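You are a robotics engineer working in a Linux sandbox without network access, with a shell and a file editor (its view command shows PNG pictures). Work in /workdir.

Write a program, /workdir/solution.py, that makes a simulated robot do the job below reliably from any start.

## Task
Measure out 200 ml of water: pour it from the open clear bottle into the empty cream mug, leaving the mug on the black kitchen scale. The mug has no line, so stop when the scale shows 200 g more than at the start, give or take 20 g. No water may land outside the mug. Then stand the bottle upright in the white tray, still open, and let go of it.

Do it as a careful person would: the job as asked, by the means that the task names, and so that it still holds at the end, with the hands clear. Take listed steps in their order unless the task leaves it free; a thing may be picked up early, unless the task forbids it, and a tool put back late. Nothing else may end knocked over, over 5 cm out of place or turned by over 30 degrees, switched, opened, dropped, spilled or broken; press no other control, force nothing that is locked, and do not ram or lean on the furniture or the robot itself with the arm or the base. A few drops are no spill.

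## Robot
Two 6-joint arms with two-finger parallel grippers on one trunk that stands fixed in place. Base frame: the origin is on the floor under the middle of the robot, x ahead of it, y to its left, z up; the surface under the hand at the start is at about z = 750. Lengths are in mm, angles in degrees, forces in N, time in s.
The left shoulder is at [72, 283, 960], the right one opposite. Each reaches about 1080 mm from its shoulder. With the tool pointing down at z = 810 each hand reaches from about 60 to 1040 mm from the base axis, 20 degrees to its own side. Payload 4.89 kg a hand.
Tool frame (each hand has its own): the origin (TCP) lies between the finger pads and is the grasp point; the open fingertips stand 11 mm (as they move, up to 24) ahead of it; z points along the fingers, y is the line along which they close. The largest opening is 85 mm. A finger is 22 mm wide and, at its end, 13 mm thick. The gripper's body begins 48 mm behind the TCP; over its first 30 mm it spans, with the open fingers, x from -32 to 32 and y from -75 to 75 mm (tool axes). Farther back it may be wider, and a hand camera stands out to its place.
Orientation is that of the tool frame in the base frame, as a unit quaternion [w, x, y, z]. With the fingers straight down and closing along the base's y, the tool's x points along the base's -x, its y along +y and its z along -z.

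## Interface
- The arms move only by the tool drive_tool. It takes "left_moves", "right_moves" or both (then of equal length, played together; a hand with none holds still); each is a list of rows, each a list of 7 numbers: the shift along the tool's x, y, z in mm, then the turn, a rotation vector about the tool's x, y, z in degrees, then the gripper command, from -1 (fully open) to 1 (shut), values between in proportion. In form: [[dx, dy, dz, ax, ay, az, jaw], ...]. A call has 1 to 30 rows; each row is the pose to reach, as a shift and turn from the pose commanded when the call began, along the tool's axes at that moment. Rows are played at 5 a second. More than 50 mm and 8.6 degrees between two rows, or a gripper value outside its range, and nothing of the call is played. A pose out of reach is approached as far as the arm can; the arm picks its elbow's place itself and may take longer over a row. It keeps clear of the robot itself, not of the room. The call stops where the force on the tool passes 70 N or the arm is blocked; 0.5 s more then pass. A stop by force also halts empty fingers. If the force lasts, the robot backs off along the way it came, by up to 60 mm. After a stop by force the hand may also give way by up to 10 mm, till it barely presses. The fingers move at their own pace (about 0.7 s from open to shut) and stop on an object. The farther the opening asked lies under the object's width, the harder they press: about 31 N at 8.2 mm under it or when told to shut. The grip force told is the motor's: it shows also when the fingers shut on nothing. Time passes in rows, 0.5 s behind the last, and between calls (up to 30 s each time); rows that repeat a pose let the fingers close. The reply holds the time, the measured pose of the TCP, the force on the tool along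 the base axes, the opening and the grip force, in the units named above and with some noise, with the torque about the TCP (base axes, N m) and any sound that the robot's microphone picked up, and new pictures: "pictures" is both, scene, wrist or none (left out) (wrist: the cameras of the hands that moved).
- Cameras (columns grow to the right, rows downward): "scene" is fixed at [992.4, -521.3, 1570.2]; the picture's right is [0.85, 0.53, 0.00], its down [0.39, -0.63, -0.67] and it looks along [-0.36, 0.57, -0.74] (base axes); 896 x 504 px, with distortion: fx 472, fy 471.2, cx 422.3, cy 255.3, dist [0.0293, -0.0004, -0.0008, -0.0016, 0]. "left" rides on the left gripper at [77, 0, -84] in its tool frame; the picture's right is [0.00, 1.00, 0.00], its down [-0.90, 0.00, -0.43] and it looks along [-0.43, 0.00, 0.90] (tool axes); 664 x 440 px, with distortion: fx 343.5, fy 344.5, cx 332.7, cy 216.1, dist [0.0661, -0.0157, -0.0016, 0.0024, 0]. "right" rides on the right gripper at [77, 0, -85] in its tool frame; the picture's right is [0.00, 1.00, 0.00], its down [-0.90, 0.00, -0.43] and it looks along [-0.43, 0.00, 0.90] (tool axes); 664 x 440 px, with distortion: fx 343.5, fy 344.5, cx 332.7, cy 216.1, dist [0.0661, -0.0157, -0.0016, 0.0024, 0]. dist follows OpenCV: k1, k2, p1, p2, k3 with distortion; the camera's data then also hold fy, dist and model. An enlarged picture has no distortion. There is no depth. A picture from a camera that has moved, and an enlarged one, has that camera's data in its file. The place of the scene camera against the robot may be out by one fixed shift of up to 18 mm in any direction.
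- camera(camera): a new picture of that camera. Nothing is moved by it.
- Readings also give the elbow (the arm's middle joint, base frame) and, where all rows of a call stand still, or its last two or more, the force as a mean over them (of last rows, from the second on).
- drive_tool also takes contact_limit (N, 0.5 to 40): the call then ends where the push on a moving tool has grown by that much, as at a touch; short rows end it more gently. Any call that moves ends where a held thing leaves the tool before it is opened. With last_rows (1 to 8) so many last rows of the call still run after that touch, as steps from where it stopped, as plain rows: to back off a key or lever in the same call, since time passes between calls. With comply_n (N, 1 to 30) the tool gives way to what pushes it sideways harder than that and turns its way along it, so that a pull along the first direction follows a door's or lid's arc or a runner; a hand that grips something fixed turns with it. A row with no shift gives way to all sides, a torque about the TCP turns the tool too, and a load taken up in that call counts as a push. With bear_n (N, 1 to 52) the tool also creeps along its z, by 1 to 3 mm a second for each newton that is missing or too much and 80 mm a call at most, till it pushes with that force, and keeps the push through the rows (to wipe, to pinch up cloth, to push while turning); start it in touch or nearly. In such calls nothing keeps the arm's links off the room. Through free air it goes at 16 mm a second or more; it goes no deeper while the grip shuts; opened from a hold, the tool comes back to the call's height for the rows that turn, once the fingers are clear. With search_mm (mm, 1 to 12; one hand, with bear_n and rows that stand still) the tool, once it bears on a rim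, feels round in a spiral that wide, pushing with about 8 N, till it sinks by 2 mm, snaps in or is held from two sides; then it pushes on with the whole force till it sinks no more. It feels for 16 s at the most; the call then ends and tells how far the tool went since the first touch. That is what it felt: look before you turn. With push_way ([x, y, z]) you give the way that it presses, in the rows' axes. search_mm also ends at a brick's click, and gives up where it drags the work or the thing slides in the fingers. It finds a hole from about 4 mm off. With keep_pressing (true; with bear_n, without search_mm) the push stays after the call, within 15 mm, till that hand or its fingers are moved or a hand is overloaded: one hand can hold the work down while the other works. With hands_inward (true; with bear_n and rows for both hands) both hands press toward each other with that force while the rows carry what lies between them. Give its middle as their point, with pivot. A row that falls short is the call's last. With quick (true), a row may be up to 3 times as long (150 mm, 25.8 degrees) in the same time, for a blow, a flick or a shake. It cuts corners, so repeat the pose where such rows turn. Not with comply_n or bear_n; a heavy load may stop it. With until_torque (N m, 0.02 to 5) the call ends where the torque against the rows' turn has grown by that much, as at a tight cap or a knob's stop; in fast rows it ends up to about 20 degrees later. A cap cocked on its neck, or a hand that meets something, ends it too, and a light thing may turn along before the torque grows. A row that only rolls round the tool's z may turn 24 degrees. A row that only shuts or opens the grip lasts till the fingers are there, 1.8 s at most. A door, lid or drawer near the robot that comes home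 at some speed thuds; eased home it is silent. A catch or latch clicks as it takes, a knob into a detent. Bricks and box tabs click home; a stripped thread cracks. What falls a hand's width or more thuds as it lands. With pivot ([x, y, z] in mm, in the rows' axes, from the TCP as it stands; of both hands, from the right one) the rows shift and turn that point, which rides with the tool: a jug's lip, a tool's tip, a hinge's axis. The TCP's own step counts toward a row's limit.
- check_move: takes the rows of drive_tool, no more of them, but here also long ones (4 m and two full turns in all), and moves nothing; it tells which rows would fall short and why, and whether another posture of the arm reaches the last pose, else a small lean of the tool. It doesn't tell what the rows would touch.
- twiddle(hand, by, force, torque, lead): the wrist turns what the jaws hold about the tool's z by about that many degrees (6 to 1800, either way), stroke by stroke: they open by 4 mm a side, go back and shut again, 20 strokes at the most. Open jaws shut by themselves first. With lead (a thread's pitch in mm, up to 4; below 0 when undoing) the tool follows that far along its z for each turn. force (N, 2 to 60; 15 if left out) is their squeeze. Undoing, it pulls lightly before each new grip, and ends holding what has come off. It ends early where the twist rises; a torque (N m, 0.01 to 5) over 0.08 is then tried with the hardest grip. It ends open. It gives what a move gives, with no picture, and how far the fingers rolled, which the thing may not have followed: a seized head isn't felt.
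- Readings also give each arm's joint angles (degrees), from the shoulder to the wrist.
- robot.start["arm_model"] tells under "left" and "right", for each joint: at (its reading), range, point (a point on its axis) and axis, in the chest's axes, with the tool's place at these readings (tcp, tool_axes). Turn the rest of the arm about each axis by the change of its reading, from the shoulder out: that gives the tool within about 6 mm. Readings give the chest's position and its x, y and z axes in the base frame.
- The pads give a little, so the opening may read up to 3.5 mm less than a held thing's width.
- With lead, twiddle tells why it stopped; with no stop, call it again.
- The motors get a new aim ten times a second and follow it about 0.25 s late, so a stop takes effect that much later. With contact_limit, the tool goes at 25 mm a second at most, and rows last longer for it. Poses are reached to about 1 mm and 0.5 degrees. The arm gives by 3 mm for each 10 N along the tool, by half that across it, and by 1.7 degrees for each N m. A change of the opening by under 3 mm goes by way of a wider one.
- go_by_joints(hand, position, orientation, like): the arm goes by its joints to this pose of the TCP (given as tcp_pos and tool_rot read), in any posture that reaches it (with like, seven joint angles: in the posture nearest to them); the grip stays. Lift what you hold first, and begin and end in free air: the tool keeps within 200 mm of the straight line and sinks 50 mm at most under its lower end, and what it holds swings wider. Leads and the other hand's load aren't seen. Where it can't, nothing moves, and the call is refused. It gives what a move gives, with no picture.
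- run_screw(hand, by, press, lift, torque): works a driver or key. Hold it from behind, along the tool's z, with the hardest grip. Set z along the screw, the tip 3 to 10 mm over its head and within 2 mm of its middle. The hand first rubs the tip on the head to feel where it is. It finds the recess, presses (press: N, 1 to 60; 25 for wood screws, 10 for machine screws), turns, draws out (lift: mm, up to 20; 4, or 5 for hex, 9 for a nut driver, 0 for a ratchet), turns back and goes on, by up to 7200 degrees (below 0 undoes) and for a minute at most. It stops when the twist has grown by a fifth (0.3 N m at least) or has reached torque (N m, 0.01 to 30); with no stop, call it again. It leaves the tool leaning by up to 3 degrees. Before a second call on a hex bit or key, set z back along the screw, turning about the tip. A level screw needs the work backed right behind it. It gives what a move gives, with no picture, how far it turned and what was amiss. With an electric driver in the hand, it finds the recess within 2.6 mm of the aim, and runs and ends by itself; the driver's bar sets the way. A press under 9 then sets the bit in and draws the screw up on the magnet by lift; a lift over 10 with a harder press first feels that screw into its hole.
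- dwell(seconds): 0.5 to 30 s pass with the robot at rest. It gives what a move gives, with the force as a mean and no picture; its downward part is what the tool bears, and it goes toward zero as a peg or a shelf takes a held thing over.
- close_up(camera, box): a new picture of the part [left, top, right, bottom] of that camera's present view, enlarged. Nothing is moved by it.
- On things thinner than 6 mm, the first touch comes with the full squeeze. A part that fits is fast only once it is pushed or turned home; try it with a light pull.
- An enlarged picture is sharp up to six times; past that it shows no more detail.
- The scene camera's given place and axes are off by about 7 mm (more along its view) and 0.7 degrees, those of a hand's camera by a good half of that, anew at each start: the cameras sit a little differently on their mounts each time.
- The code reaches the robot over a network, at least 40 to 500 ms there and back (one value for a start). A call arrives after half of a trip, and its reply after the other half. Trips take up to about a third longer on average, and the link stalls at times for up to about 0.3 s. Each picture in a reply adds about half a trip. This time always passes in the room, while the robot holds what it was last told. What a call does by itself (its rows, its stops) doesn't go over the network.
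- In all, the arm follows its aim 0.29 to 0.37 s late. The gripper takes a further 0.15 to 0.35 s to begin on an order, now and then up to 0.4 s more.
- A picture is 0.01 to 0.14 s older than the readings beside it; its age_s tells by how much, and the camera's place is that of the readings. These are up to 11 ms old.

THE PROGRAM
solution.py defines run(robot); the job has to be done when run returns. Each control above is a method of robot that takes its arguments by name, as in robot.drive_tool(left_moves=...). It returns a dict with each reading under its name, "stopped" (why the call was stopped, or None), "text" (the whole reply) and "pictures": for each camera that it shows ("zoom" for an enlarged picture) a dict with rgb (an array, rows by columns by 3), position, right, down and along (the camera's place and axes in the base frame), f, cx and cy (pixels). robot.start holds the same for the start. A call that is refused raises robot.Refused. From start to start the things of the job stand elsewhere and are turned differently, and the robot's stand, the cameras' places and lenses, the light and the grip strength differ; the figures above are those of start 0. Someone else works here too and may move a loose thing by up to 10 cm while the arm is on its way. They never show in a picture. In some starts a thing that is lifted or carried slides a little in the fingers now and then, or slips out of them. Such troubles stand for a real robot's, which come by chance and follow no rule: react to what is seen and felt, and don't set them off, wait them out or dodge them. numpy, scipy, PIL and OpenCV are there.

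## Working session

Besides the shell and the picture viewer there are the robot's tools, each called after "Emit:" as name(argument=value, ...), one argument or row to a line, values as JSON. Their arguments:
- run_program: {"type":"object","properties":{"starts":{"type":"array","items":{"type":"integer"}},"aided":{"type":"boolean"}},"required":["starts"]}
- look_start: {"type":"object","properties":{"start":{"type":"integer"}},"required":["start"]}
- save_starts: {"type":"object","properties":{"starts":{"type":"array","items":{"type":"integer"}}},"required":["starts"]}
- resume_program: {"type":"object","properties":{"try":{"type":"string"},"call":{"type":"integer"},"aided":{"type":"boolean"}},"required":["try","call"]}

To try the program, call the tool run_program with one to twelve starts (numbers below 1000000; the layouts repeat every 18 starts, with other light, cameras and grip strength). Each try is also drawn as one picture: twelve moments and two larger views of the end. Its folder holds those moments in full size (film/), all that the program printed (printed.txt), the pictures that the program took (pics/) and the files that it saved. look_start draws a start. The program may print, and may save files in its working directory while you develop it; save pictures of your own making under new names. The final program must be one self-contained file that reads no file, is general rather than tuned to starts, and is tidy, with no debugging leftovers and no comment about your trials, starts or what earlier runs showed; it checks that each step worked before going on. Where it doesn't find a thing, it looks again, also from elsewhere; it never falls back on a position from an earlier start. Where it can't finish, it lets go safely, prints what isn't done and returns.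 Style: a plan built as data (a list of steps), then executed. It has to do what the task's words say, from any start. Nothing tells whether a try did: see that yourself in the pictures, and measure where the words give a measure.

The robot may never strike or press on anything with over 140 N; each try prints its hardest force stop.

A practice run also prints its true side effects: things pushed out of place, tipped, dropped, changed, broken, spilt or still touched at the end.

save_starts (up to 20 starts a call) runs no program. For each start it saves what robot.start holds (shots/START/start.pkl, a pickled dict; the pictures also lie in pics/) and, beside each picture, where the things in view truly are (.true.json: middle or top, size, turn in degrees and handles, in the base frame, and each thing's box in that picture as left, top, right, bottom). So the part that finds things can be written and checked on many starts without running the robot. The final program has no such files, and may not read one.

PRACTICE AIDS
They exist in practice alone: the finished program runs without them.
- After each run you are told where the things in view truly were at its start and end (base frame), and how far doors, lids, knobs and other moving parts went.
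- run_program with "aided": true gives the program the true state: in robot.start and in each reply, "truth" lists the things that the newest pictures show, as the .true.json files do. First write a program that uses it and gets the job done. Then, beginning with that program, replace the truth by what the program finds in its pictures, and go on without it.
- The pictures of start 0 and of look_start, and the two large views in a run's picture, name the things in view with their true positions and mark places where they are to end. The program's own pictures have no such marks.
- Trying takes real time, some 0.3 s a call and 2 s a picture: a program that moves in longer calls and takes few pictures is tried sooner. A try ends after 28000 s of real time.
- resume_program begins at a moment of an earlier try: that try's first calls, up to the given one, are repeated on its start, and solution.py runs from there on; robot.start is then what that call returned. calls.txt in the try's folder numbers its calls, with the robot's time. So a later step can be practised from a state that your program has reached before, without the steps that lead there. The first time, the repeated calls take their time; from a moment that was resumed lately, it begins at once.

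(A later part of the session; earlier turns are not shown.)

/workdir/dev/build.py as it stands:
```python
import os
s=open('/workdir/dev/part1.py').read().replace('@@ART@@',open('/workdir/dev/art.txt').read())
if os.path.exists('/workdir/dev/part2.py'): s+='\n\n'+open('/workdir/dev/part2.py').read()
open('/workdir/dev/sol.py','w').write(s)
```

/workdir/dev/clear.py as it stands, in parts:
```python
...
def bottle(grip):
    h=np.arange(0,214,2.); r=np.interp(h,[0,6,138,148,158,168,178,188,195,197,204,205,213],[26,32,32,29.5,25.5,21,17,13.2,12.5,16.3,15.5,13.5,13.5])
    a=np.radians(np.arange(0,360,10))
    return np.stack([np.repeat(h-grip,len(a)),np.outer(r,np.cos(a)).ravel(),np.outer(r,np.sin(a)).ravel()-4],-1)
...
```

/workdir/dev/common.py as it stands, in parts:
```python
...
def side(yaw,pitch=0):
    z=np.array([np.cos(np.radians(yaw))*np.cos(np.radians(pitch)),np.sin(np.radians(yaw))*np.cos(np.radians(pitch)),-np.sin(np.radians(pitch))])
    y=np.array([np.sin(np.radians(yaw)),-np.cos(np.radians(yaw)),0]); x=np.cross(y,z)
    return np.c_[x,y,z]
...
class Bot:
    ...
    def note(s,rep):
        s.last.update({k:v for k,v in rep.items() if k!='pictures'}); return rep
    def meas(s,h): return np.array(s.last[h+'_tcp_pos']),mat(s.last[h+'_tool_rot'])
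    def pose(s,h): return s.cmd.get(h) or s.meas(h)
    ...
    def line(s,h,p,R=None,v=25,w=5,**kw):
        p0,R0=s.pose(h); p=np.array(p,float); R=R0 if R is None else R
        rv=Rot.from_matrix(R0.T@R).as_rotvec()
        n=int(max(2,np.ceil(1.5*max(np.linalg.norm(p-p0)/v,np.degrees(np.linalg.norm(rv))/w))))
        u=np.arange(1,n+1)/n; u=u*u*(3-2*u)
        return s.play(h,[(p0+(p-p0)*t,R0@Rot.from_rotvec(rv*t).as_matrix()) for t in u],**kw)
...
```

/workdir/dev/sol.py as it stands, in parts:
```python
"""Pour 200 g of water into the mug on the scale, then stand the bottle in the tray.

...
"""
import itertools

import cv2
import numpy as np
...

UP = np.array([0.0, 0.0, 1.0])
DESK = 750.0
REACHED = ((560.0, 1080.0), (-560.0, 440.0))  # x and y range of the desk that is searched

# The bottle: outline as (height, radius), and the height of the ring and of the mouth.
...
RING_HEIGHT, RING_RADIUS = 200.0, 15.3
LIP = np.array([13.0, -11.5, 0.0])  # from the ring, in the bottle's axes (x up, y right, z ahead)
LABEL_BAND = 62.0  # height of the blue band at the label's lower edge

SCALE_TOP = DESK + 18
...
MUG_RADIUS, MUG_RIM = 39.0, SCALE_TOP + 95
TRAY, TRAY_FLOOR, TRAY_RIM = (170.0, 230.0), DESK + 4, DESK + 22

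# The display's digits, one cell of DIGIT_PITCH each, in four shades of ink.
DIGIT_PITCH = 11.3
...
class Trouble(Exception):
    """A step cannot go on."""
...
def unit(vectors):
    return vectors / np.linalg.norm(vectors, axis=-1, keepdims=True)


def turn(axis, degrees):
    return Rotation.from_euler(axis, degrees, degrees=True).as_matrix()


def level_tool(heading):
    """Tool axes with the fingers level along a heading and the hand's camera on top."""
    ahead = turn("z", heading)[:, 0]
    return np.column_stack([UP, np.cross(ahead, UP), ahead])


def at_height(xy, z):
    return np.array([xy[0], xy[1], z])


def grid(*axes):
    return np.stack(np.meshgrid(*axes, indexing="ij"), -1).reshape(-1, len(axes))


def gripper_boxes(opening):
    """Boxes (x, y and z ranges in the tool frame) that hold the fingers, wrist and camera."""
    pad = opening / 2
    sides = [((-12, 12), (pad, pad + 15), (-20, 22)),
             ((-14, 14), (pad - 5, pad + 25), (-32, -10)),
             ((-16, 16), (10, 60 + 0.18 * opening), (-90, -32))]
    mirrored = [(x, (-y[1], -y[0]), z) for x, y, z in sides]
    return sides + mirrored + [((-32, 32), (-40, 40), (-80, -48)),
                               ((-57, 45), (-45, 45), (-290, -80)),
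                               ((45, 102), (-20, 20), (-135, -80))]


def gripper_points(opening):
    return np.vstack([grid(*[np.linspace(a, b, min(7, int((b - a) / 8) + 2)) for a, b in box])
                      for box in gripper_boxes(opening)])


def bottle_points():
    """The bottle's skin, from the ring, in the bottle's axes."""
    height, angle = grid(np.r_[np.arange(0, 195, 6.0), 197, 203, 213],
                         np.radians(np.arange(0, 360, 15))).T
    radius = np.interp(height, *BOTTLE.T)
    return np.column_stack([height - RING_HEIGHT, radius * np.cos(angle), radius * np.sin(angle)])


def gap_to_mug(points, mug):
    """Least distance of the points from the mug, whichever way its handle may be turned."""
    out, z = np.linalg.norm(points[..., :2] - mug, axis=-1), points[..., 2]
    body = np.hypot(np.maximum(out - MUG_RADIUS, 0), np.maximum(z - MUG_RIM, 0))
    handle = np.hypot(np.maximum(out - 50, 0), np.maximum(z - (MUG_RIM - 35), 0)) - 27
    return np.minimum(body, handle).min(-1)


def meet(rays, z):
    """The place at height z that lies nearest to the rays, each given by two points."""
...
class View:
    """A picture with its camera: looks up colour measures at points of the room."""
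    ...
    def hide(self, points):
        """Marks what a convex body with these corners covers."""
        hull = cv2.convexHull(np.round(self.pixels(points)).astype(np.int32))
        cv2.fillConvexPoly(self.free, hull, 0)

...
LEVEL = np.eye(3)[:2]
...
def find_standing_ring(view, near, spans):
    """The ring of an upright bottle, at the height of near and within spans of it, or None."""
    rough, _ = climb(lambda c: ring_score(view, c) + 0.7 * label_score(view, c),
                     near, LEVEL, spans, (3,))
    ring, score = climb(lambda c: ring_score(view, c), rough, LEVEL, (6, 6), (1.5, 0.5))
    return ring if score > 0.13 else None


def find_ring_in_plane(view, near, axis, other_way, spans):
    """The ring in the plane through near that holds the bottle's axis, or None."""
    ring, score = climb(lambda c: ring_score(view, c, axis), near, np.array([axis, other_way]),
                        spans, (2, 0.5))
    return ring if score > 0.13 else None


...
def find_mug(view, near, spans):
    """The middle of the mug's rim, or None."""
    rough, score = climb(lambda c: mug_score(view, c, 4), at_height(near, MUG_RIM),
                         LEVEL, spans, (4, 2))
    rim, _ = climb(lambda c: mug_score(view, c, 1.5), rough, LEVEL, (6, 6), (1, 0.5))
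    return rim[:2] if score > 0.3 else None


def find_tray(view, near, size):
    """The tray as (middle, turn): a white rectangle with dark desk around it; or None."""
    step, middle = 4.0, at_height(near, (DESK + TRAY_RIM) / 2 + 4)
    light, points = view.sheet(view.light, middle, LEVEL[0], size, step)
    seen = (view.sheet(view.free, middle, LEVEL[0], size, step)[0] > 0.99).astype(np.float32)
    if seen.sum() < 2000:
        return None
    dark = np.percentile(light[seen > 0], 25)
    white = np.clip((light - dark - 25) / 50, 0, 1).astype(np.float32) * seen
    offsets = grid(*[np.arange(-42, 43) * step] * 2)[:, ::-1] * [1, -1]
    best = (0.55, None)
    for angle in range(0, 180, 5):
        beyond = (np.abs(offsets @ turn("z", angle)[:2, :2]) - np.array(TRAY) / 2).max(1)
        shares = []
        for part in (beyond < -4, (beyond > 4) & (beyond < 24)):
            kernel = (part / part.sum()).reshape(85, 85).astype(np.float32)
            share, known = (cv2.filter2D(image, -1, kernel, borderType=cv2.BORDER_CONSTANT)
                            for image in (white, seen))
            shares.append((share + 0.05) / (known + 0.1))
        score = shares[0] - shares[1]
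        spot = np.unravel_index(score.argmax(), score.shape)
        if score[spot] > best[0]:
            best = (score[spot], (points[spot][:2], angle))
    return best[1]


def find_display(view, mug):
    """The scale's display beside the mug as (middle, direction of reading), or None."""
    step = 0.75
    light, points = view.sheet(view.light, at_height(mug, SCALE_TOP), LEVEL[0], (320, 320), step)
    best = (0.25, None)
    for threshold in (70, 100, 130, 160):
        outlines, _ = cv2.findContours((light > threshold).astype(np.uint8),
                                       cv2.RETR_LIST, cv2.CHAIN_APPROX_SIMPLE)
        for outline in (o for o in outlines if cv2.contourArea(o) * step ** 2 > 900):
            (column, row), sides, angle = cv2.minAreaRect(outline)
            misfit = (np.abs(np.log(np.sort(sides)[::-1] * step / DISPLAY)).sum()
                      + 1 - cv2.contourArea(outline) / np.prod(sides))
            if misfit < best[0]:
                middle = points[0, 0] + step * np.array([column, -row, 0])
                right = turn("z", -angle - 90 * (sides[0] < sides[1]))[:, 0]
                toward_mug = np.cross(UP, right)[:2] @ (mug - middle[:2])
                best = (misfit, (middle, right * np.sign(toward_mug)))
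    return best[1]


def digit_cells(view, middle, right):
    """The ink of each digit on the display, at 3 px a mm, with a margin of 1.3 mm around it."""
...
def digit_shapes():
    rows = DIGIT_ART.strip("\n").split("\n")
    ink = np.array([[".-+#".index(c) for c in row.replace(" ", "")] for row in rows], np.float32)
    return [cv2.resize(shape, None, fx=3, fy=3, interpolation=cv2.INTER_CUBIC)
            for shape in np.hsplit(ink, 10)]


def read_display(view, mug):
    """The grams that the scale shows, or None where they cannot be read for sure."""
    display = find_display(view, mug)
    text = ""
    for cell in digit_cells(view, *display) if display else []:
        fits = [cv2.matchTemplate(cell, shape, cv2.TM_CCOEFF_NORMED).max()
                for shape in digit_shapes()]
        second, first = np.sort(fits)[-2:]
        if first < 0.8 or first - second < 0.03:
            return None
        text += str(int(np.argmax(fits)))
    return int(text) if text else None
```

```bash
cd /workdir && python - <<'EOF'
s=open('dev/part1.py').read()
s=s.replace("import itertools\n\nimport cv2","from collections import deque, namedtuple\n\nimport cv2")
s=s.replace("REACHED = ((560.0, 1080.0), (-560.0, 440.0))  # x and y range of the desk that is searched\n","WORK_MIDDLE, WORK_SPANS = np.array([830.0, -50.0]), (220, 440)  # the part of it that is searched\n")
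a=s.index("def find_tray("); b=s.index("def find_display(")
s=s[:a]+'''def beyond_tray(offsets, angle):
    """How far these places, given from the tray's middle, lie outside its edge."""
    return (np.abs(offsets @ turn("z", angle)[:2, :2]) - np.array(TRAY) / 2).max(-1)


def find_tray(view, near, spans):
    """The tray as (middle, turn): a white rectangle with dark desk around it; or None."""
    step, border = 4.0, 42
    sheet = (at_height(near, TRAY_RIM - 6), LEVEL[0], 2 * (np.array(spans) + border * step), step)
    light, points = view.sheet(view.light, *sheet)
    seen = (view.sheet(view.free, *sheet)[0] > 0.99).astype(np.float32)
    if seen.sum() < 2000:
        return None
    dark = np.percentile(light[seen > 0], 20)
    white = np.clip((light - dark - 25) / 50, 0, 1).astype(np.float32) * seen
    offsets = step * grid(*[np.arange(-border, border + 1)] * 2)[:, ::-1] * [1, -1]
    inner = np.s_[border:-border, border:-border]

    def share(image, part):
        kernel = (part / part.sum()).reshape(2 * border + 1, -1).astype(np.float32)
        return cv2.filter2D(image, -1, kernel)[inner]

    best = (0.55, None)
    for angle in range(0, 180, 5):
        beyond = beyond_tray(offsets, angle)
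        floor, around = beyond < -4, (beyond > 4) & (beyond < 24)
        score = (share(white, floor) / np.maximum(share(seen, floor), 0.55)
                 - share(white + 0.3 * (1 - seen), around))
        spot = np.unravel_index(score.argmax(), score.shape)
        if score[spot] > best[0]:
            best = (score[spot], (points[inner][spot][:2], angle))
    return best[1]


'''+s[b:]
open('dev/part1.py','w').write(s)
EOF
cat > dev/part2.py <<'EOF'
# -------------------------------------------------------------------------------------- arms

class Arm:
    """One arm, with its measured pose and the pose that it was last told to take."""

    def __init__(self, robot, side):
        self.robot, self.side, self.jaw = robot, side, OPEN
        self.note(robot.start)
        self.aim = self.pose

    def note(self, reply):
        turned = Rotation.from_quat(np.roll(reply[f"{self.side}_tool_rot"], -1))
        self.pose = (np.array(reply[f"{self.side}_tcp_pos"], float), turned.as_matrix())
        self.width = reply[f"{self.side}_width"]

    def settle(self, reply, pose):
        """Takes in the reply to a move toward a pose; tells whether the hand got there."""
        self.note(reply)
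        arrived = not reply["stopped"] and np.linalg.norm(self.pose[0] - pose[0]) < 6
        self.aim = pose if arrived else self.pose
        return arrived

    def play(self, poses, **options):
        """Goes through the poses, five a second; tells whether the hand got to the last."""
        for first in range(0, len(poses), 30):
            part, (position, axes) = poses[first:first + 30], self.aim
            rows = [np.r_[(p - position) @ axes, turn_between(axes, a), self.jaw].tolist()
                    for p, a in part]
            reply = self.robot.drive_tool(**{f"{self.side}_moves": rows}, **options)
            if not self.settle(reply, part[-1]):
                return False
        return True

    def follow(self, poses):
        if not self.play(poses):
            raise Trouble(f"the {self.side} hand was held up on its way")

    def move(self, position, axes, speed=40.0, spin=7.0):
        """A straight, eased move, at most this many mm and degrees a row."""
        start, start_axes = self.aim
        twist = turn_between(start_axes, axes)
        need = max(np.linalg.norm(position - start) / speed, np.linalg.norm(twist) / spin)
        times = np.linspace(0, 1, int(1.5 * need) + 3)[1:]
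        self.follow([(start + share * (position - start),
                      start_axes @ Rotation.from_rotvec(np.radians(share * twist)).as_matrix())
                     for share in times * times * (3 - 2 * times)])

    def shift(self, by, speed=40.0):
        self.move(self.aim[0] + by, self.aim[1], speed)

    def swing(self, position, axes, like):
        """Goes to a pose by the joints, in the posture nearest to the one given."""
        reply = self.robot.go_by_joints(
            hand=self.side, position=position.tolist(), like=like,
            orientation=np.roll(Rotation.from_matrix(axes).as_quat(), 1).tolist())
        if not self.settle(reply, (position, axes)):
            raise Trouble(f"the {self.side} hand did not get ready")

    def grip(self, jaw):
        self.jaw = jaw
        self.play([self.aim] * 2)


class Watcher:
    """The camera on the left hand."""

    def __init__(self, robot):
        self.robot, self.arm = robot, Arm(robot, "left")
        self.lens = View(robot.start["pictures"]["left"])
        position, axes = self.arm.pose
        self.mount, self.mount_axes = (self.lens.eye - position) @ axes, self.lens.axes @ axes
        self.lift = 0.0  # how much higher than told the camera turns out to be

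    def aim_at(self, target, offset):
        """Looks from target + offset, with the target in the part that the fingers leave free."""
        along = unit(-np.array(offset, float))
        right = unit(np.cross(along, [-1, 0, 0]))
        axes = np.column_stack([right, np.cross(along, right), along]) @ self.mount_axes
        axes = axes @ turn("y", -11)
        position = target + offset - axes @ self.mount
        if np.linalg.norm(position - self.arm.aim[0]) > 20:
            self.arm.move(position, axes)

    def look(self, region=None):
        """A new picture: whole, or enlarged to what holds the points of a region."""
        if region is None:
            view = View(self.robot.camera(camera="left")["pictures"]["left"])
        else:
            position, axes = self.arm.pose
            self.lens.eye, self.lens.axes = position + axes @ self.mount, self.mount_axes @ axes.T
            pixels, size = self.lens.pixels(region), np.array(self.lens.light.shape[::-1])
            low = np.clip(pixels.min(0) - 8, 0, size - 60)
            box = np.r_[low, np.clip(pixels.max(0) + 8, low + 60, size)].astype(int).tolist()
            view = View(self.robot.close_up(camera="left", box=box)["pictures"]["zoom"])
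        view.eye += self.lift * UP
        return view

    def seek(self, what, find, target, offsets, region=None):
        """What find makes of a picture of the target; looks again and from elsewhere if needed."""
        for _ in range(len(offsets)):
            self.aim_at(target, offsets[0])
            for part in (region, None):
                found = find(self.look(part))
                if found is not None:
                    return found
            offsets.rotate(-1)
        raise Trouble(f"{what} cannot be made out")


# --------------------------------------------------------------------------------------- job

class Job:
    """What is known about the things, and the steps that act on them."""

    def __init__(self, robot):
        self.robot, self.hand, self.watcher = robot, Arm(robot, "right"), Watcher(robot)
        self.over_desk, self.over_bottle, self.over_mug = map(
            deque, (OVER_DESK, OVER_BOTTLE, OVER_MUG))
        self.mug = self.bottle = self.tray = self.display = self.start_grams = None
        self.heading = 0.0
        self.ring = self.ring_as_taken = None  # in the tool frame, while the bottle is held
        self.near_bottle = False
        self.fresh_grips = 0

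    # What the cameras tell.

    def survey(self):
        self.watcher.aim_at(at_height(WORK_MIDDLE, DESK), self.over_desk[0])
        self.hand.swing(READY, level_tool(0) @ turn("y", -30), READY_POSTURE)
        finders = {
            "mug": lambda view: find_mug(view, WORK_MIDDLE, WORK_SPANS),
            "tray": lambda view: find_tray(view, WORK_MIDDLE, WORK_SPANS),
            "bottle": lambda view: find_standing_ring(
                view, at_height(WORK_MIDDLE, DESK + RING_HEIGHT), WORK_SPANS)}
        found = dict.fromkeys(finders)

        def find_rest(view):
            found.update({name: finders[name](view) for name in found if found[name] is None})
            return None if any(place is None for place in found.values()) else found

        self.watcher.seek("the mug, the tray or the standing bottle", find_rest,
                          at_height(WORK_MIDDLE, DESK), self.over_desk)
        self.mug, self.tray, self.bottle = found.values()
        self.over_desk.rotate(-1)

    def locate_bottle(self):
        """Finds the ring of the standing bottle again; gives the ray along which it is seen."""
        def find(view):
            ring = find_standing_ring(view, self.bottle, (120, 120))
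            return None if ring is None else (view.eye, ring)

        ray = self.watcher.seek("the standing bottle", find, self.bottle, self.over_bottle,
                                block(self.bottle - 70 * UP, (45, 45, 95)))
        self.bottle = ray[1]
        return ray

    def locate_tray(self):
        def find(view):
            position, axes = self.hand.pose
            for box in gripper_boxes(self.hand.width + 6):
                view.hide(position + grid(*box) @ axes.T)
            view.hide(self.bottle + bottle_points() @ level_tool(0).T * [1.2, 1.2, 1])
            return find_tray(view, self.tray[0], (130, 130))

        self.tray = self.watcher.seek("the tray", find, self.bottle, self.over_bottle)

    def weigh(self, with_bottle=False):
        """The grams that the scale shows; the same picture tells where mug and bottle are."""
        def find(view):
            mug = find_mug(view, self.mug, (120, 120))
            display = None if mug is None else find_display(view, mug)
            grams = None if display is None else read_display(view, *display)
            if grams is None or (with_bottle and self.see_hold(view) is None):
                return None
            if self.display is None or np.linalg.norm(mug - self.mug) > 2.5:
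                self.mug, self.display = mug, display[0]
            return grams

        rim = at_height(self.mug, MUG_RIM)
        region = [block(rim - 45 * UP, (50, 50, 50)),
                  block(at_height(self.mug, SCALE_TOP), (140, 100, 0)) if self.display is None
                  else block(self.display, (30, 45, 0))]
        if with_bottle:
            region.append(block(self.held(np.array([-15.0, 0, 0])), (35, 35, 35)))
        return self.watcher.seek("the mug or the scale's display", find, rim - [30, 20, 0],
                                 self.over_mug, np.vstack(region))

    # How the bottle lies in the fingers.

    def lean(self):
        """By how much the bottle has turned forward about the line of the grip."""
        return np.degrees(np.arctan2(self.ring[2] - self.ring_as_taken[2], self.ring[0]))

    def in_hand(self, points):
        return self.ring + points @ turn("y", -self.lean()).T

    def held(self, points):
        position, axes = self.hand.pose
        return position + self.in_hand(points) @ axes.T

    def slide(self):
        return self.ring_as_taken[0] - self.ring[0]

    def see_ring(self, view):
        """The held bottle's ring, which stays midway between the fingers, or None."""
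        axes = self.hand.pose[1] @ turn("y", -self.lean())
        return find_ring_in_plane(view, self.held(np.array([-25.0, 0, 0])), axes[:, 0],
                                  axes[:, 2], (40, 24))

    def see_hold(self, view):
        """Notes where the ring now is in the hand; None if it should show but does not."""
        position, axes = self.hand.pose
        if self.hand.width < 15:
            self.ring = None
            raise Trouble("the bottle has slipped out of the fingers")
        seen_edge_on = abs(unit(view.eye - position - axes @ self.ring) @ axes[:, 1]) < 0.3
        if not seen_edge_on:
            ring = self.see_ring(view)
            if ring is None:
                return None
            if np.linalg.norm((ring - position) @ axes - self.ring) > 2.5:
                self.ring = (ring - position) @ axes
        if self.slide() > WORST_SLIDE:
            raise Trouble("the bottle has slid too far in the fingers")
        return self.ring

    def seek_held(self, find):
        return self.watcher.seek("the held bottle", find, self.held(np.zeros(3)), self.over_bottle,
                                 block(self.held(np.array([-25.0, 0, 0])), (45, 45, 55)))

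    # Moves with the bottle.

    def standing_pose(self, place, height, heading):
        """The hand's pose that holds the bottle upright, its foot at a height over a place."""
        axes = level_tool(heading) @ turn("y", np.clip(self.lean(), -8, 4))
        return at_height(place, height) - axes @ self.in_hand(FOOT), axes

    def pouring_pose(self, tilt):
        """The hand's pose at a tilt, with the lip as low as the mug and the desk allow."""
        axes, lip = level_tool(POUR_HEADING) @ turn("z", -tilt), self.in_hand(LIP)
        skin = (np.vstack([gripper_points(64), self.in_hand(bottle_points())]) - lip) @ axes.T
        place = self.mug + np.interp(tilt, *LIP_BACK) * level_tool(POUR_HEADING)[:2, 1]
        lowest = DESK + np.interp(tilt, (0, 50), (CARRY, 33)) - skin[:, 2].min()
        low, high = max(lowest, MUG_RIM + 22), MUG_RIM + 250
        while high - low > 0.2:
            middle = (low + high) / 2
            clear = gap_to_mug(skin + at_height(place, middle), self.mug) >= MUG_GAP
            low, high = (low, middle) if clear else (middle, high)
        return at_height(place, high) - axes @ lip, axes

    def tilt(self):
        axes = self.hand.aim[1]
        return np.degrees(np.arctan2(axes[2, 1], axes[2, 0]))

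    def tip(self, tilt):
        """Tips the bottle to a tilt, after making up for any shift of the mug or the grip."""
        now = self.tilt()
        if np.linalg.norm(self.pouring_pose(now)[0] - self.hand.aim[0]) > 6:
            self.hand.move(*self.pouring_pose(now), *GENTLY)
        tilts = np.linspace(now, tilt, max(3, int(abs(tilt - now) / 2.8) + 1) + 1)[1:]
        self.hand.follow([self.pouring_pose(t) for t in tilts])

    def carry(self, place, heading):
        """Carries the upright bottle in short legs, and looks at the grip after each."""
        for _ in range(15):
            foot = self.held(FOOT)
            way = place - foot[:2]
            if foot[2] < DESK + CARRY - 10:
                leg = self.standing_pose(foot, DESK + CARRY, self.heading)
            elif np.linalg.norm(way) > 8:
                self.heading = heading
                goal = foot[:2] + way / np.ceil(np.linalg.norm(way) / LEG)
                leg = self.standing_pose(goal, DESK + CARRY, heading)
            else:
                self.bottle = self.held(np.zeros(3))
                return
            self.hand.move(*leg, *GENTLY)
            self.seek_held(self.see_hold)
        raise Trouble("the bottle does not stay put in the fingers")

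    def lower(self, floor):
        """Lowers the bottle till it touches; tells whether that was at the floor's height."""
        position, axes = self.hand.aim
        gap = self.held(FOOT)[2] - floor
        drops = np.r_[np.arange(5, gap - 9, 5), np.arange(max(gap - 9, 1.5), gap + 14, 1.5)]
        self.hand.play([(position - drop * UP, axes) for drop in drops], contact_limit=4)
        return abs(self.held(FOOT)[2] - floor) < 10

    def clear_hand(self):
        """Lets go of whatever is between the fingers, and draws the hand back and up."""
        if self.hand.jaw != OPEN:
            self.hand.grip(OPEN)
        self.ring = None
        if self.near_bottle:
            self.hand.shift(-130 * level_tool(self.heading)[:, 2], speed=20)
            self.hand.shift(max(DESK + 250 - self.hand.aim[0][2], 0) * UP)
            self.near_bottle = False

    def put_back(self):
        """After trouble: stands a held bottle where it was taken, and clears the hand."""
        if self.ring is not None and self.held(FOOT)[2] > DESK + 10:
            if self.tilt() > 2:
                self.tip(0)
            self.heading = self.grip_heading(self.taken_at)
            for place in (self.held(FOOT), self.taken_at):
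                self.hand.move(*self.standing_pose(place, DESK + CARRY, self.heading), *GENTLY)
            self.lower(DESK)
        self.clear_hand()

    # The steps.

    def note_start(self):
        readings = [self.weigh(), self.weigh()]
        if abs(readings[0] - readings[1]) > 2:
            raise Trouble(f"the scale is not steady: {readings} g")
        self.start_grams = readings[1]
        return f"{self.start_grams} g"

    def grip_heading(self, place):
        """The handiest heading on which the open hand gets to the bottle clear of the mug."""
        handy = np.degrees(np.arctan2(place[1] + 420, place[0] - 60)) - 12

        def gap(heading):
            axes = level_tool(heading)
            hand = at_height(place, DESK + GRIP) + gripper_points(85) @ axes.T
            return min(gap_to_mug(hand + up * UP - back * axes[:, 2], self.mug)
                       for back, up in APPROACH)

        return max(handy + np.array([0, 8, -8, 16, -16, 24, 32]), key=lambda h: min(gap(h), 12))

    def approach(self):
        """Brings the open fingers round the bottle; False if the bottle was moved meanwhile."""
        self.locate_bottle()
        place, self.heading = self.bottle[:2], self.grip_heading(self.bottle)
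        axes = level_tool(self.heading)
        for back, up in APPROACH:
            self.hand.move(at_height(place, DESK + GRIP + up) - back * axes[:, 2], axes,
                           speed=15 + up / 7)
            self.near_bottle, before = back < 100, self.bottle
            ray = self.locate_bottle()
            if np.linalg.norm(self.bottle - before) > 8:
                return False
            if back > 0:
                view = View(self.robot.camera(camera="right")["pictures"]["right"])
                ring = find_ring_in_plane(view, self.bottle, UP, axes[:, 1], (16, 20))
                if ring is not None:
                    place = meet([ray, (view.eye, ring)], DESK + RING_HEIGHT)
        self.taken_at = place
        return True

    def take_bottle(self):
        for _ in range(4):
            if self.approach():
                break
            self.clear_hand()
        else:
            raise Trouble("the bottle does not stay in one place")
        self.hand.grip(SHUT)
        if not 52 < self.hand.width < 68:
            raise Trouble(f"the fingers closed to {self.hand.width:.0f} mm, not on the bottle")
        position, axes = self.hand.pose
        self.ring = self.ring_as_taken = np.array([RING_HEIGHT - GRIP, 0, APPROACH[-1][0]])
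        seen = self.seek_held(self.see_ring)
        self.watcher.lift += DESK + RING_HEIGHT - seen[2]
        self.ring = self.ring_as_taken = (at_height(seen, DESK + RING_HEIGHT) - position) @ axes
        self.carry(self.held(FOOT)[:2], self.heading)

    def trickle(self, poured):
        """Tips on, in steps that shrink as the scale nears the amount, till it is reached."""
        gain = 0
        while poured < AMOUNT - 3:
            if self.tilt() > 100:
                raise Trouble("no more water comes")
            self.tip(self.tilt() + np.clip((AMOUNT - poured - 0.8 * gain) / 25, 0.4, 2.5))
            gain = max(self.weigh(with_bottle=True) - self.start_grams - poured, 0)
            poured += gain

    def pour(self):
        self.weigh()
        self.hand.move(*self.pouring_pose(0), *GENTLY)
        self.heading = POUR_HEADING
        poured = self.weigh(with_bottle=True) - self.start_grams
        if self.slide() > SMALL_SLIDE and self.fresh_grips < 2:
            self.fresh_grips += 1
            raise Trouble("the bottle has slid in the fingers and is best taken anew")
        tilt = DRY_TILT
        for _ in range(4):
            if poured >= AMOUNT - TOLERANCE / 2:
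                break
            self.tip(tilt)
            self.trickle(poured)
            tilt = self.tilt() - 2
            self.tip(DRY_TILT)
            self.hand.note(self.robot.dwell(seconds=1.5))
            poured = self.weigh(with_bottle=True) - self.start_grams
        self.tip(0)
        if poured < AMOUNT - TOLERANCE:
            raise Trouble(f"only {poured} g are in the mug")
        return f"{poured} g"

    def stand_in_tray(self):
        self.seek_held(self.see_hold)
        for _ in range(4):
            place = self.tray[0]
            self.carry(place, TRAY_HEADING)
            self.locate_tray()
            if np.linalg.norm(self.tray[0] - place) < 25:
                break
        else:
            raise Trouble("the tray does not stay in one place")
        if not self.lower(TRAY_FLOOR):
            raise Trouble("the bottle did not come down on the tray's floor")
        self.bottle = self.held(np.zeros(3))
        self.clear_hand()
        self.locate_bottle()
        self.locate_tray()
        if beyond_tray(self.bottle[:2] - self.tray[0], self.tray[1]) > -15:
            raise Trouble("the bottle does not stand in the tray")

    def check_amount(self):
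        poured = self.weigh() - self.start_grams
        if abs(poured - AMOUNT) > TOLERANCE:
            return f"NOT as asked, the mug holds {poured} g"
        return f"{poured} g"


# A step that lasts is not done again when the plan is taken up anew after trouble.
Step = namedtuple("Step", "words action lasts")
PLAN = [
    Step("find the mug, the tray and the bottle", Job.survey, lasts=False),
    Step("note what the scale shows", Job.note_start, lasts=True),
    Step("take the bottle", Job.take_bottle, lasts=False),
    Step("pour the water into the mug", Job.pour, lasts=True),
    Step("stand the bottle in the tray and let go", Job.stand_in_tray, lasts=True),
    Step("check the amount", Job.check_amount, lasts=True),
]


def run(robot):
    job, done = Job(robot), []
    for _ in range(ROUNDS):
        try:
            for step in PLAN:
                if step not in done:
                    print(f"{step.words}: {step.action(job) or 'done'}")
                    done += [step] * step.lasts
            return
        except (Trouble, robot.Refused) as trouble:
            print(f"{step.words}: {trouble}")
            job.put_back()
    print("Not done:", "; ".join(step.words for step in PLAN if step.lasts and step not in done))
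EOF
python - <<'EOF'
s=open('/workdir/dev/part1.py').read()
s=s.replace('''UP = np.array([0.0, 0.0, 1.0])
''','''AMOUNT, TOLERANCE = 200, 20  # grams
ROUNDS = 5  # how often the plan is taken up

UP = np.array([0.0, 0.0, 1.0])
''')
s=s.replace('''LABEL_BAND =''','''FOOT = np.array([-RING_HEIGHT, 0.0, 0.0])
LABEL_BAND =''')
s=s.replace('''# The display's digits''','''# The right hand.
OPEN, SHUT = -1.0, 1.0
READY, READY_POSTURE = np.array([595.0, -200.0, 1220.0]), [10, 0, 0, 110, 20, -90, 0]
GRIP = 90.0  # height on the bottle, at which the wrist still passes over tray and scale
APPROACH = ((170, 160), (70, 40), (-4, 0))  # places to look from: behind and above the grip
CARRY, LEG = 55.0, 140.0  # the foot's height over the desk, and the way between two looks
GENTLY = (15.0, 3.0)  # mm and degrees a row
SMALL_SLIDE, WORST_SLIDE = 18.0, 44.0  # more calls for a new grip: before pouring, at any time
POUR_HEADING, TRAY_HEADING = 8.0, 5.0
DRY_TILT = 56.0  # no water runs yet, but the lip is over the mug
LIP_BACK = ((0, 30, 45, 55), (170, 90, 35, 7))  # tilts, and the lip's distance from the mug's axis
MUG_GAP = 11.0

# Where the left camera looks from, as offsets from what it watches.
OVER_DESK = ((-250, 260, 560), (-300, 130, 600), (-180, 340, 520))
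OVER_BOTTLE = ((-170, 240, 220), (-90, 270, 200), (-210, 260, 320))
OVER_MUG = ((-105, 165, 255), (-60, 200, 290), (-150, 130, 310))

# The display's digits''')
s=s.replace('''def level_tool(''','''def turn_between(axes, other):
    return np.degrees(Rotation.from_matrix(axes.T @ other).as_rotvec())


def level_tool(''')
s=s.replace('''def gripper_boxes(''','''def block(middle, halves):
    """The corners of an upright box."""
    return middle + grid(*[(-half, half) for half in halves])


def gripper_boxes(''')
a=s.index('def read_display(')
s=s[:a]+'''def read_display(view, middle, right):
    """The grams that the scale shows, or None where they cannot be read for sure."""
    text = ""
    for cell in digit_cells(view, middle, right):
        fits = [cv2.matchTemplate(cell, shape, cv2.TM_CCOEFF_NORMED).max()
                for shape in digit_shapes()]
        second, first = np.sort(fits)[-2:]
        if first < 0.8 or first - second < 0.03:
            return None
        text += str(int(np.argmax(fits)))
    return int(text) if text else None
'''
open('/workdir/dev/part1.py','w').write(s)
EOF
python dev/build.py && cat > dev/t2.py <<'EOF'
import pickle,numpy as np,cv2,time,sys,glob
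sys.path.insert(0,'/workdir/dev')
from sol import *
np.set_printoptions(precision=1,suppress=True,linewidth=200)
class R: start=pickle.load(open('/workdir/shots/0/start.pkl','rb'))
j=Job(R); j.mug=np.array([828,200.])
for sl in (0,18,40):
    j.ring_as_taken=np.array([110,0,-4.]); j.ring=np.array([110-sl,0,-4.])
    t=time.time(); out=[]; prev=None; mx=0
    for tl in np.arange(0,101,2.8):
        p,a=j.pouring_pose(tl); lip=p+a@j.in_hand(LIP)
        if prev is not None: mx=max(mx,np.linalg.norm(p-prev))
        prev=p
        out.append(f'{tl:.0f}:{lip[2]-863:.0f}')
    print(sl,' '.join(out),round(time.time()-t,2),'maxstep',mx)
for s in range(18):
    import json
    T={t['name']:t for t in json.load(open(glob.glob(f'/workdir/shots/{s}/pics/*scene*.true.json')[0]))['things']} if 0 else None
print(glob.glob('/workdir/shots/3/pics/*'))
print(level_tool(0)@turn('y',-30))
from common import side
print(side(0,30))
print(j.watcher.mount,j.watcher.mount_axes)
EOF
python dev/t2.py; cat dev/dev_layouts.py | head -20
```

```text
0 0:155 3:154 6:153 8:151 11:149 14:146 17:143 20:139 22:135 25:130 28:125 31:119 34:113 36:107 39:106 42:110 45:113 48:113 50:113 53:112 56:108 59:102 62:95 64:85 67:70 70:42 73:37 76:33 78:29 81:25 84:22 87:22 90:22 92:22 95:22 98:22 101:22 0.19 maxstep 22.70502374184982
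18 0:155 3:154 6:153 8:151 11:149 14:146 17:143 20:139 22:135 25:130 28:125 31:119 34:113 36:107 39:106 42:110 45:113 48:113 50:113 53:112 56:108 59:102 62:97 64:91 67:86 70:80 73:73 76:64 78:51 81:25 84:22 87:22 90:22 92:22 95:22 98:22 101:22 0.22 maxstep 21.015936771267373
40 0:155 3:154 6:153 8:151 11:149 14:146 17:143 20:139 22:135 25:130 28:125 31:119 34:113 36:107 39:106 42:109 45:111 48:110 50:110 53:109 56:106 59:102 62:96 64:91 67:87 70:83 73:79 76:75 78:71 81:67 84:62 87:57 90:50 92:44 95:36 98:26 101:22 0.29 maxstep 9.624719068012471
['/workdir/shots/3/pics/000_scene.png', '/workdir/shots/3/pics/000_left.json', '/workdir/shots/3/pics/000_left.png', '/workdir/shots/3/pics/000_scene.json', '/workdir/shots/3/pics/000_scene.true.json', '/workdir/shots/3/pics/000_right.true.json', '/workdir/shots/3/pics/000_right.png', '/workdir/shots/3/pics/000_left.true.json', '/workdir/shots/3/pics/000_right.json']
[[ 0.5  0.   0.9]
 [ 0.  -1.   0. ]
 [ 0.9  0.  -0.5]]
[[ 0.5  0.   0.9]
 [ 0.  -1.   0. ]
 [ 0.9  0.  -0.5]]
[ 77.4   0.1 -84.4] [[-0.   1.   0. ]
 [-0.9  0.  -0.4]
 [-0.4 -0.   0.9]]
import json,pickle,glob,numpy as np,cv2
for s in range(18):
    T={}
    for c in ['scene','left','right']:
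        for t in json.load(open(f'shots/{s}/pics/000_{c}.true.json'))['things']:
            T[t['name']]=t
    d=pickle.load(open(f'shots/{s}/start.pkl','rb'))
    print(s,'L',d['left_tcp_pos'],'R',d['right_tcp_pos'],'cam',d['pictures']['scene']['position'],d['pictures']['scene']['f'],d['pictures']['left']['f'], d['chest position'])
    for n,t in T.items():
        print('    ',n,t['centre'],t.get('size'),t.get('yaw'),t.get('foot_top_z'),t.get('handles'))
for k in range(3):
    ims=[cv2.imread(f'shots/{s}/pics/000_scene.png') for s in range(6*k,6*k+6)]
    m=np.vstack([np.hstack(ims[2*i:2*i+2]) for i in range(3)])
    cv2.imwrite(f'pics/m_scene{k}.png',m)
```

```bash
cd /workdir && cat > dev/t3.py <<'EOF'
import pickle,numpy as np,cv2,sys
sys.path.insert(0,'/workdir/dev')
from sol import *
ims=[]
for s,n in ((3,'t55'),(3,'t85'),(11,'t79'),(17,'t85')):
    P,last=pickle.load(open(f'/workdir/runs/004_start{s}/{n}.pkl','rb'))
    V=View(P); im=np.ascontiguousarray(P['rgb'][...,::-1]); im=(255*(im/255.)**0.55).astype(np.uint8)
    p=np.array(last['right_tcp_pos']); A=Rotation.from_quat(np.roll(last['right_tool_rot'],-1)).as_matrix()
    im=cv2.resize(im,None,fx=1.5,fy=1.5)
    for b in gripper_boxes(64)[:6]:
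        c=grid(*b); u=V.pixels(p+c@A.T)*1.5
        for i in range(8):
            for k in range(i):
                if (c[i]!=c[k]).sum()==1: cv2.line(im,tuple(u[i].astype(int).tolist()),tuple(u[k].astype(int).tolist()),(0,255,0),1)
    ims.append(im[:640,:800])
cv2.imwrite('/workdir/pics/a.png',np.vstack([np.hstack(ims[:2]),np.hstack(ims[2:])]))
EOF
python dev/t3.py
```

```text
(no output)
```

View /workdir/pics/a.png

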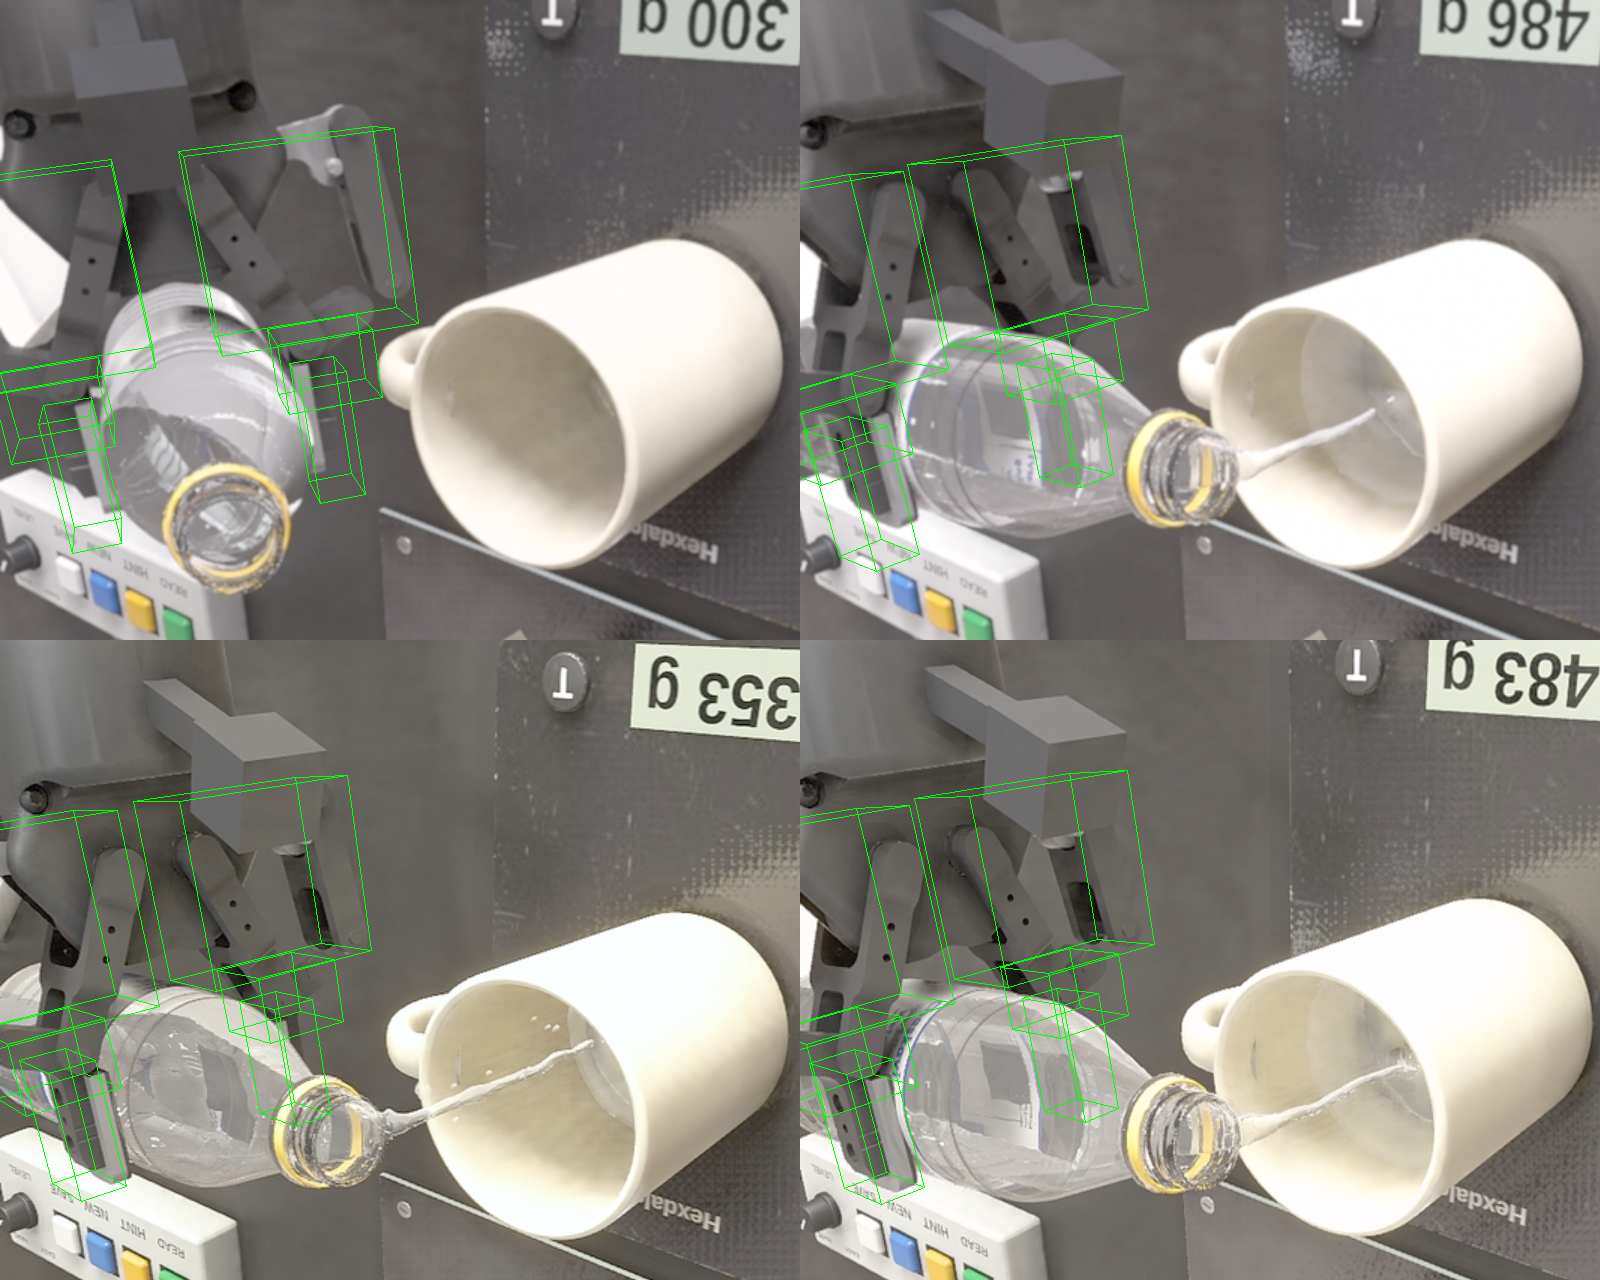

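```bash
cd /workdir && python - <<'EOF'
s=open('/workdir/dev/part1.py').read()
s=s.replace('''    sides = [((-12, 12), (pad, pad + 15), (-20, 22)),
             ((-14, 14), (pad - 5, pad + 25), (-32, -10)),
             ((-16, 16), (10, 60 + 0.18 * opening), (-90, -32))]''','''    sides = [((-11, 11), (pad, pad + 12), (-20, 22)),
             ((-14, 14), (pad - 5, pad + 22), (-38, -15)),
             ((-14, 14), (10, 58 + 0.19 * opening), (-95, -38))]''')
s=s.replace("np.maximum(z - (MUG_RIM - 35), 0)) - 27","np.maximum(z - (MUG_RIM - 35), 0)) - 25")
s=s.replace("MUG_GAP = 11.0","MUG_GAP = 10.0").replace("(170, 90, 35, 7))","(170, 90, 35, 9))")
open('/workdir/dev/part1.py','w').write(s)
EOF
python dev/build.py; python dev/t2.py | head -3
cat > dev/dbg.py <<'EOF'


# ---- development logging
import pickle as _pk, json as _js
_run = run
class _Spy:
    def __init__(s, robot):
        s.r = robot; s.start = robot.start; s.Refused = robot.Refused; s.T = {}; s.last = dict(robot.start); s.n = 0; s.log = open('log.txt', 'w'); s.job = None
        s.up(robot.start)
    def up(s, rep):
        s.last.update({k: v for k, v in rep.items() if k != 'pictures'})
        for t in rep.get('truth', []): s.T[t['name']] = t
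    def w(s, *a):
        print(s.last['clock'], *a, file=s.log, flush=True)
    def __getattr__(s, name):
        f = getattr(s.r, name)
        def g(**kw):
            rep = f(**kw); s.up(rep)
            if name in ('camera', 'close_up'):
                P = list(rep['pictures'].values())[0]
                _pk.dump((P, {k: v for k, v in s.last.items() if k not in ('pictures', 'arm_model')}, dict(s.T), s.tag), open(f'p{s.n:03d}.pkl', 'wb')); s.w('  pic', s.n, name, kw); s.n += 1
            elif rep['stopped'] or 'sound' in rep['text'] or 'short' in rep['text']: s.w('  !!', name, rep['stopped'], [l for l in rep['text'].split('\n') if 'sound' in l or 'short' in l])
            return rep
        return g
def _wrap(name):
    f = getattr(Job, name)
    def g(self, *a, **k):
        s = self.robot; s.tag = name
        out = f(self, *a, **k)
        T = s.T; msg = []
        def C(n): return np.array(T[n]['centre'])
        if 'mug' in T and name in ('survey', 'weigh'): msg += ['mug', (self.mug - C('mug')[:2] - [0, 18]).round(1)]
        if 'piece tray' in T and name in ('survey', 'locate_tray'): msg += ['tray', (self.tray[0] - C('piece tray')[:2]).round(), (self.tray[1] - T['piece tray']['yaw'] + 90) % 180 - 90]
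        if 'water bottle' in T and name in ('survey', 'locate_bottle'): msg += ['bottle', (self.bottle[:2] - C('water bottle')[:2]).round(1)]
        if 'water bottle' in T and name == 'approach' and out: msg += ['tcp-bottle', ((self.hand.pose[0] - C('water bottle')) @ self.hand.pose[1]).round(1), 'heading', round(self.heading)]
        if self.ring is not None and name in ('weigh', 'seek_held', 'lower'):
            msg += ['ring', self.ring.round(1), 'lean', round(self.lean(), 1), 'lift', round(self.watcher.lift, 1), 'tilt', round(self.tilt(), 1), 'w', self.hand.width]
            if 'water bottle' in T: msg += ['true', ((C('water bottle') - self.hand.pose[0]) @ self.hand.pose[1] + [93.5, 0, 0]).round(1), T['water bottle']['tilt']]
        s.w(name, *msg, *(['->', out] if name in ('weigh', 'lower', 'approach') else []))
        return out
    setattr(Job, name, g)
for _n in ('survey', 'locate_bottle', 'locate_tray', 'weigh', 'seek_held', 'approach', 'lower'): _wrap(_n)
PLAN[0] = PLAN[0]._replace(action=Job.survey)
def run(robot):
    s = _Spy(robot); _run(s); print('clock', s.last['clock'], 'pics', s.n)
EOF
cat dev/sol.py dev/dbg.py > solution.py; python -c "import solution"
```

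```text
0 0:155 3:154 6:153 8:151 11:149 14:146 17:143 20:139 22:135 25:130 28:125 31:119 34:113 36:107 39:100 42:98 45:104 48:104 50:104 53:103 56:99 59:91 62:76 64:46 67:42 70:37 73:32 76:28 78:24 81:22 84:22 87:22 90:22 92:22 95:22 98:22 101:22 0.25 maxstep 24.46788641938584
18 0:155 3:154 6:153 8:151 11:149 14:146 17:143 20:139 22:135 25:130 28:125 31:119 34:113 36:107 39:100 42:101 45:104 48:104 50:104 53:103 56:100 59:94 62:89 64:83 67:75 70:66 73:40 76:28 78:24 81:22 84:22 87:22 90:22 92:22 95:22 98:22 101:22 0.22 maxstep 20.37073984915303
40 0:155 3:154 6:153 8:151 11:149 14:146 17:143 20:139 22:135 25:130 28:125 31:119 34:113 36:107 39:100 42:101 45:103 48:103 50:102 53:102 56:99 59:94 62:89 64:84 67:80 70:76 73:72 76:68 78:63 81:57 84:50 87:42 90:29 92:22 95:22 98:22 101:22 0.29 maxstep 9.64762861051648
```

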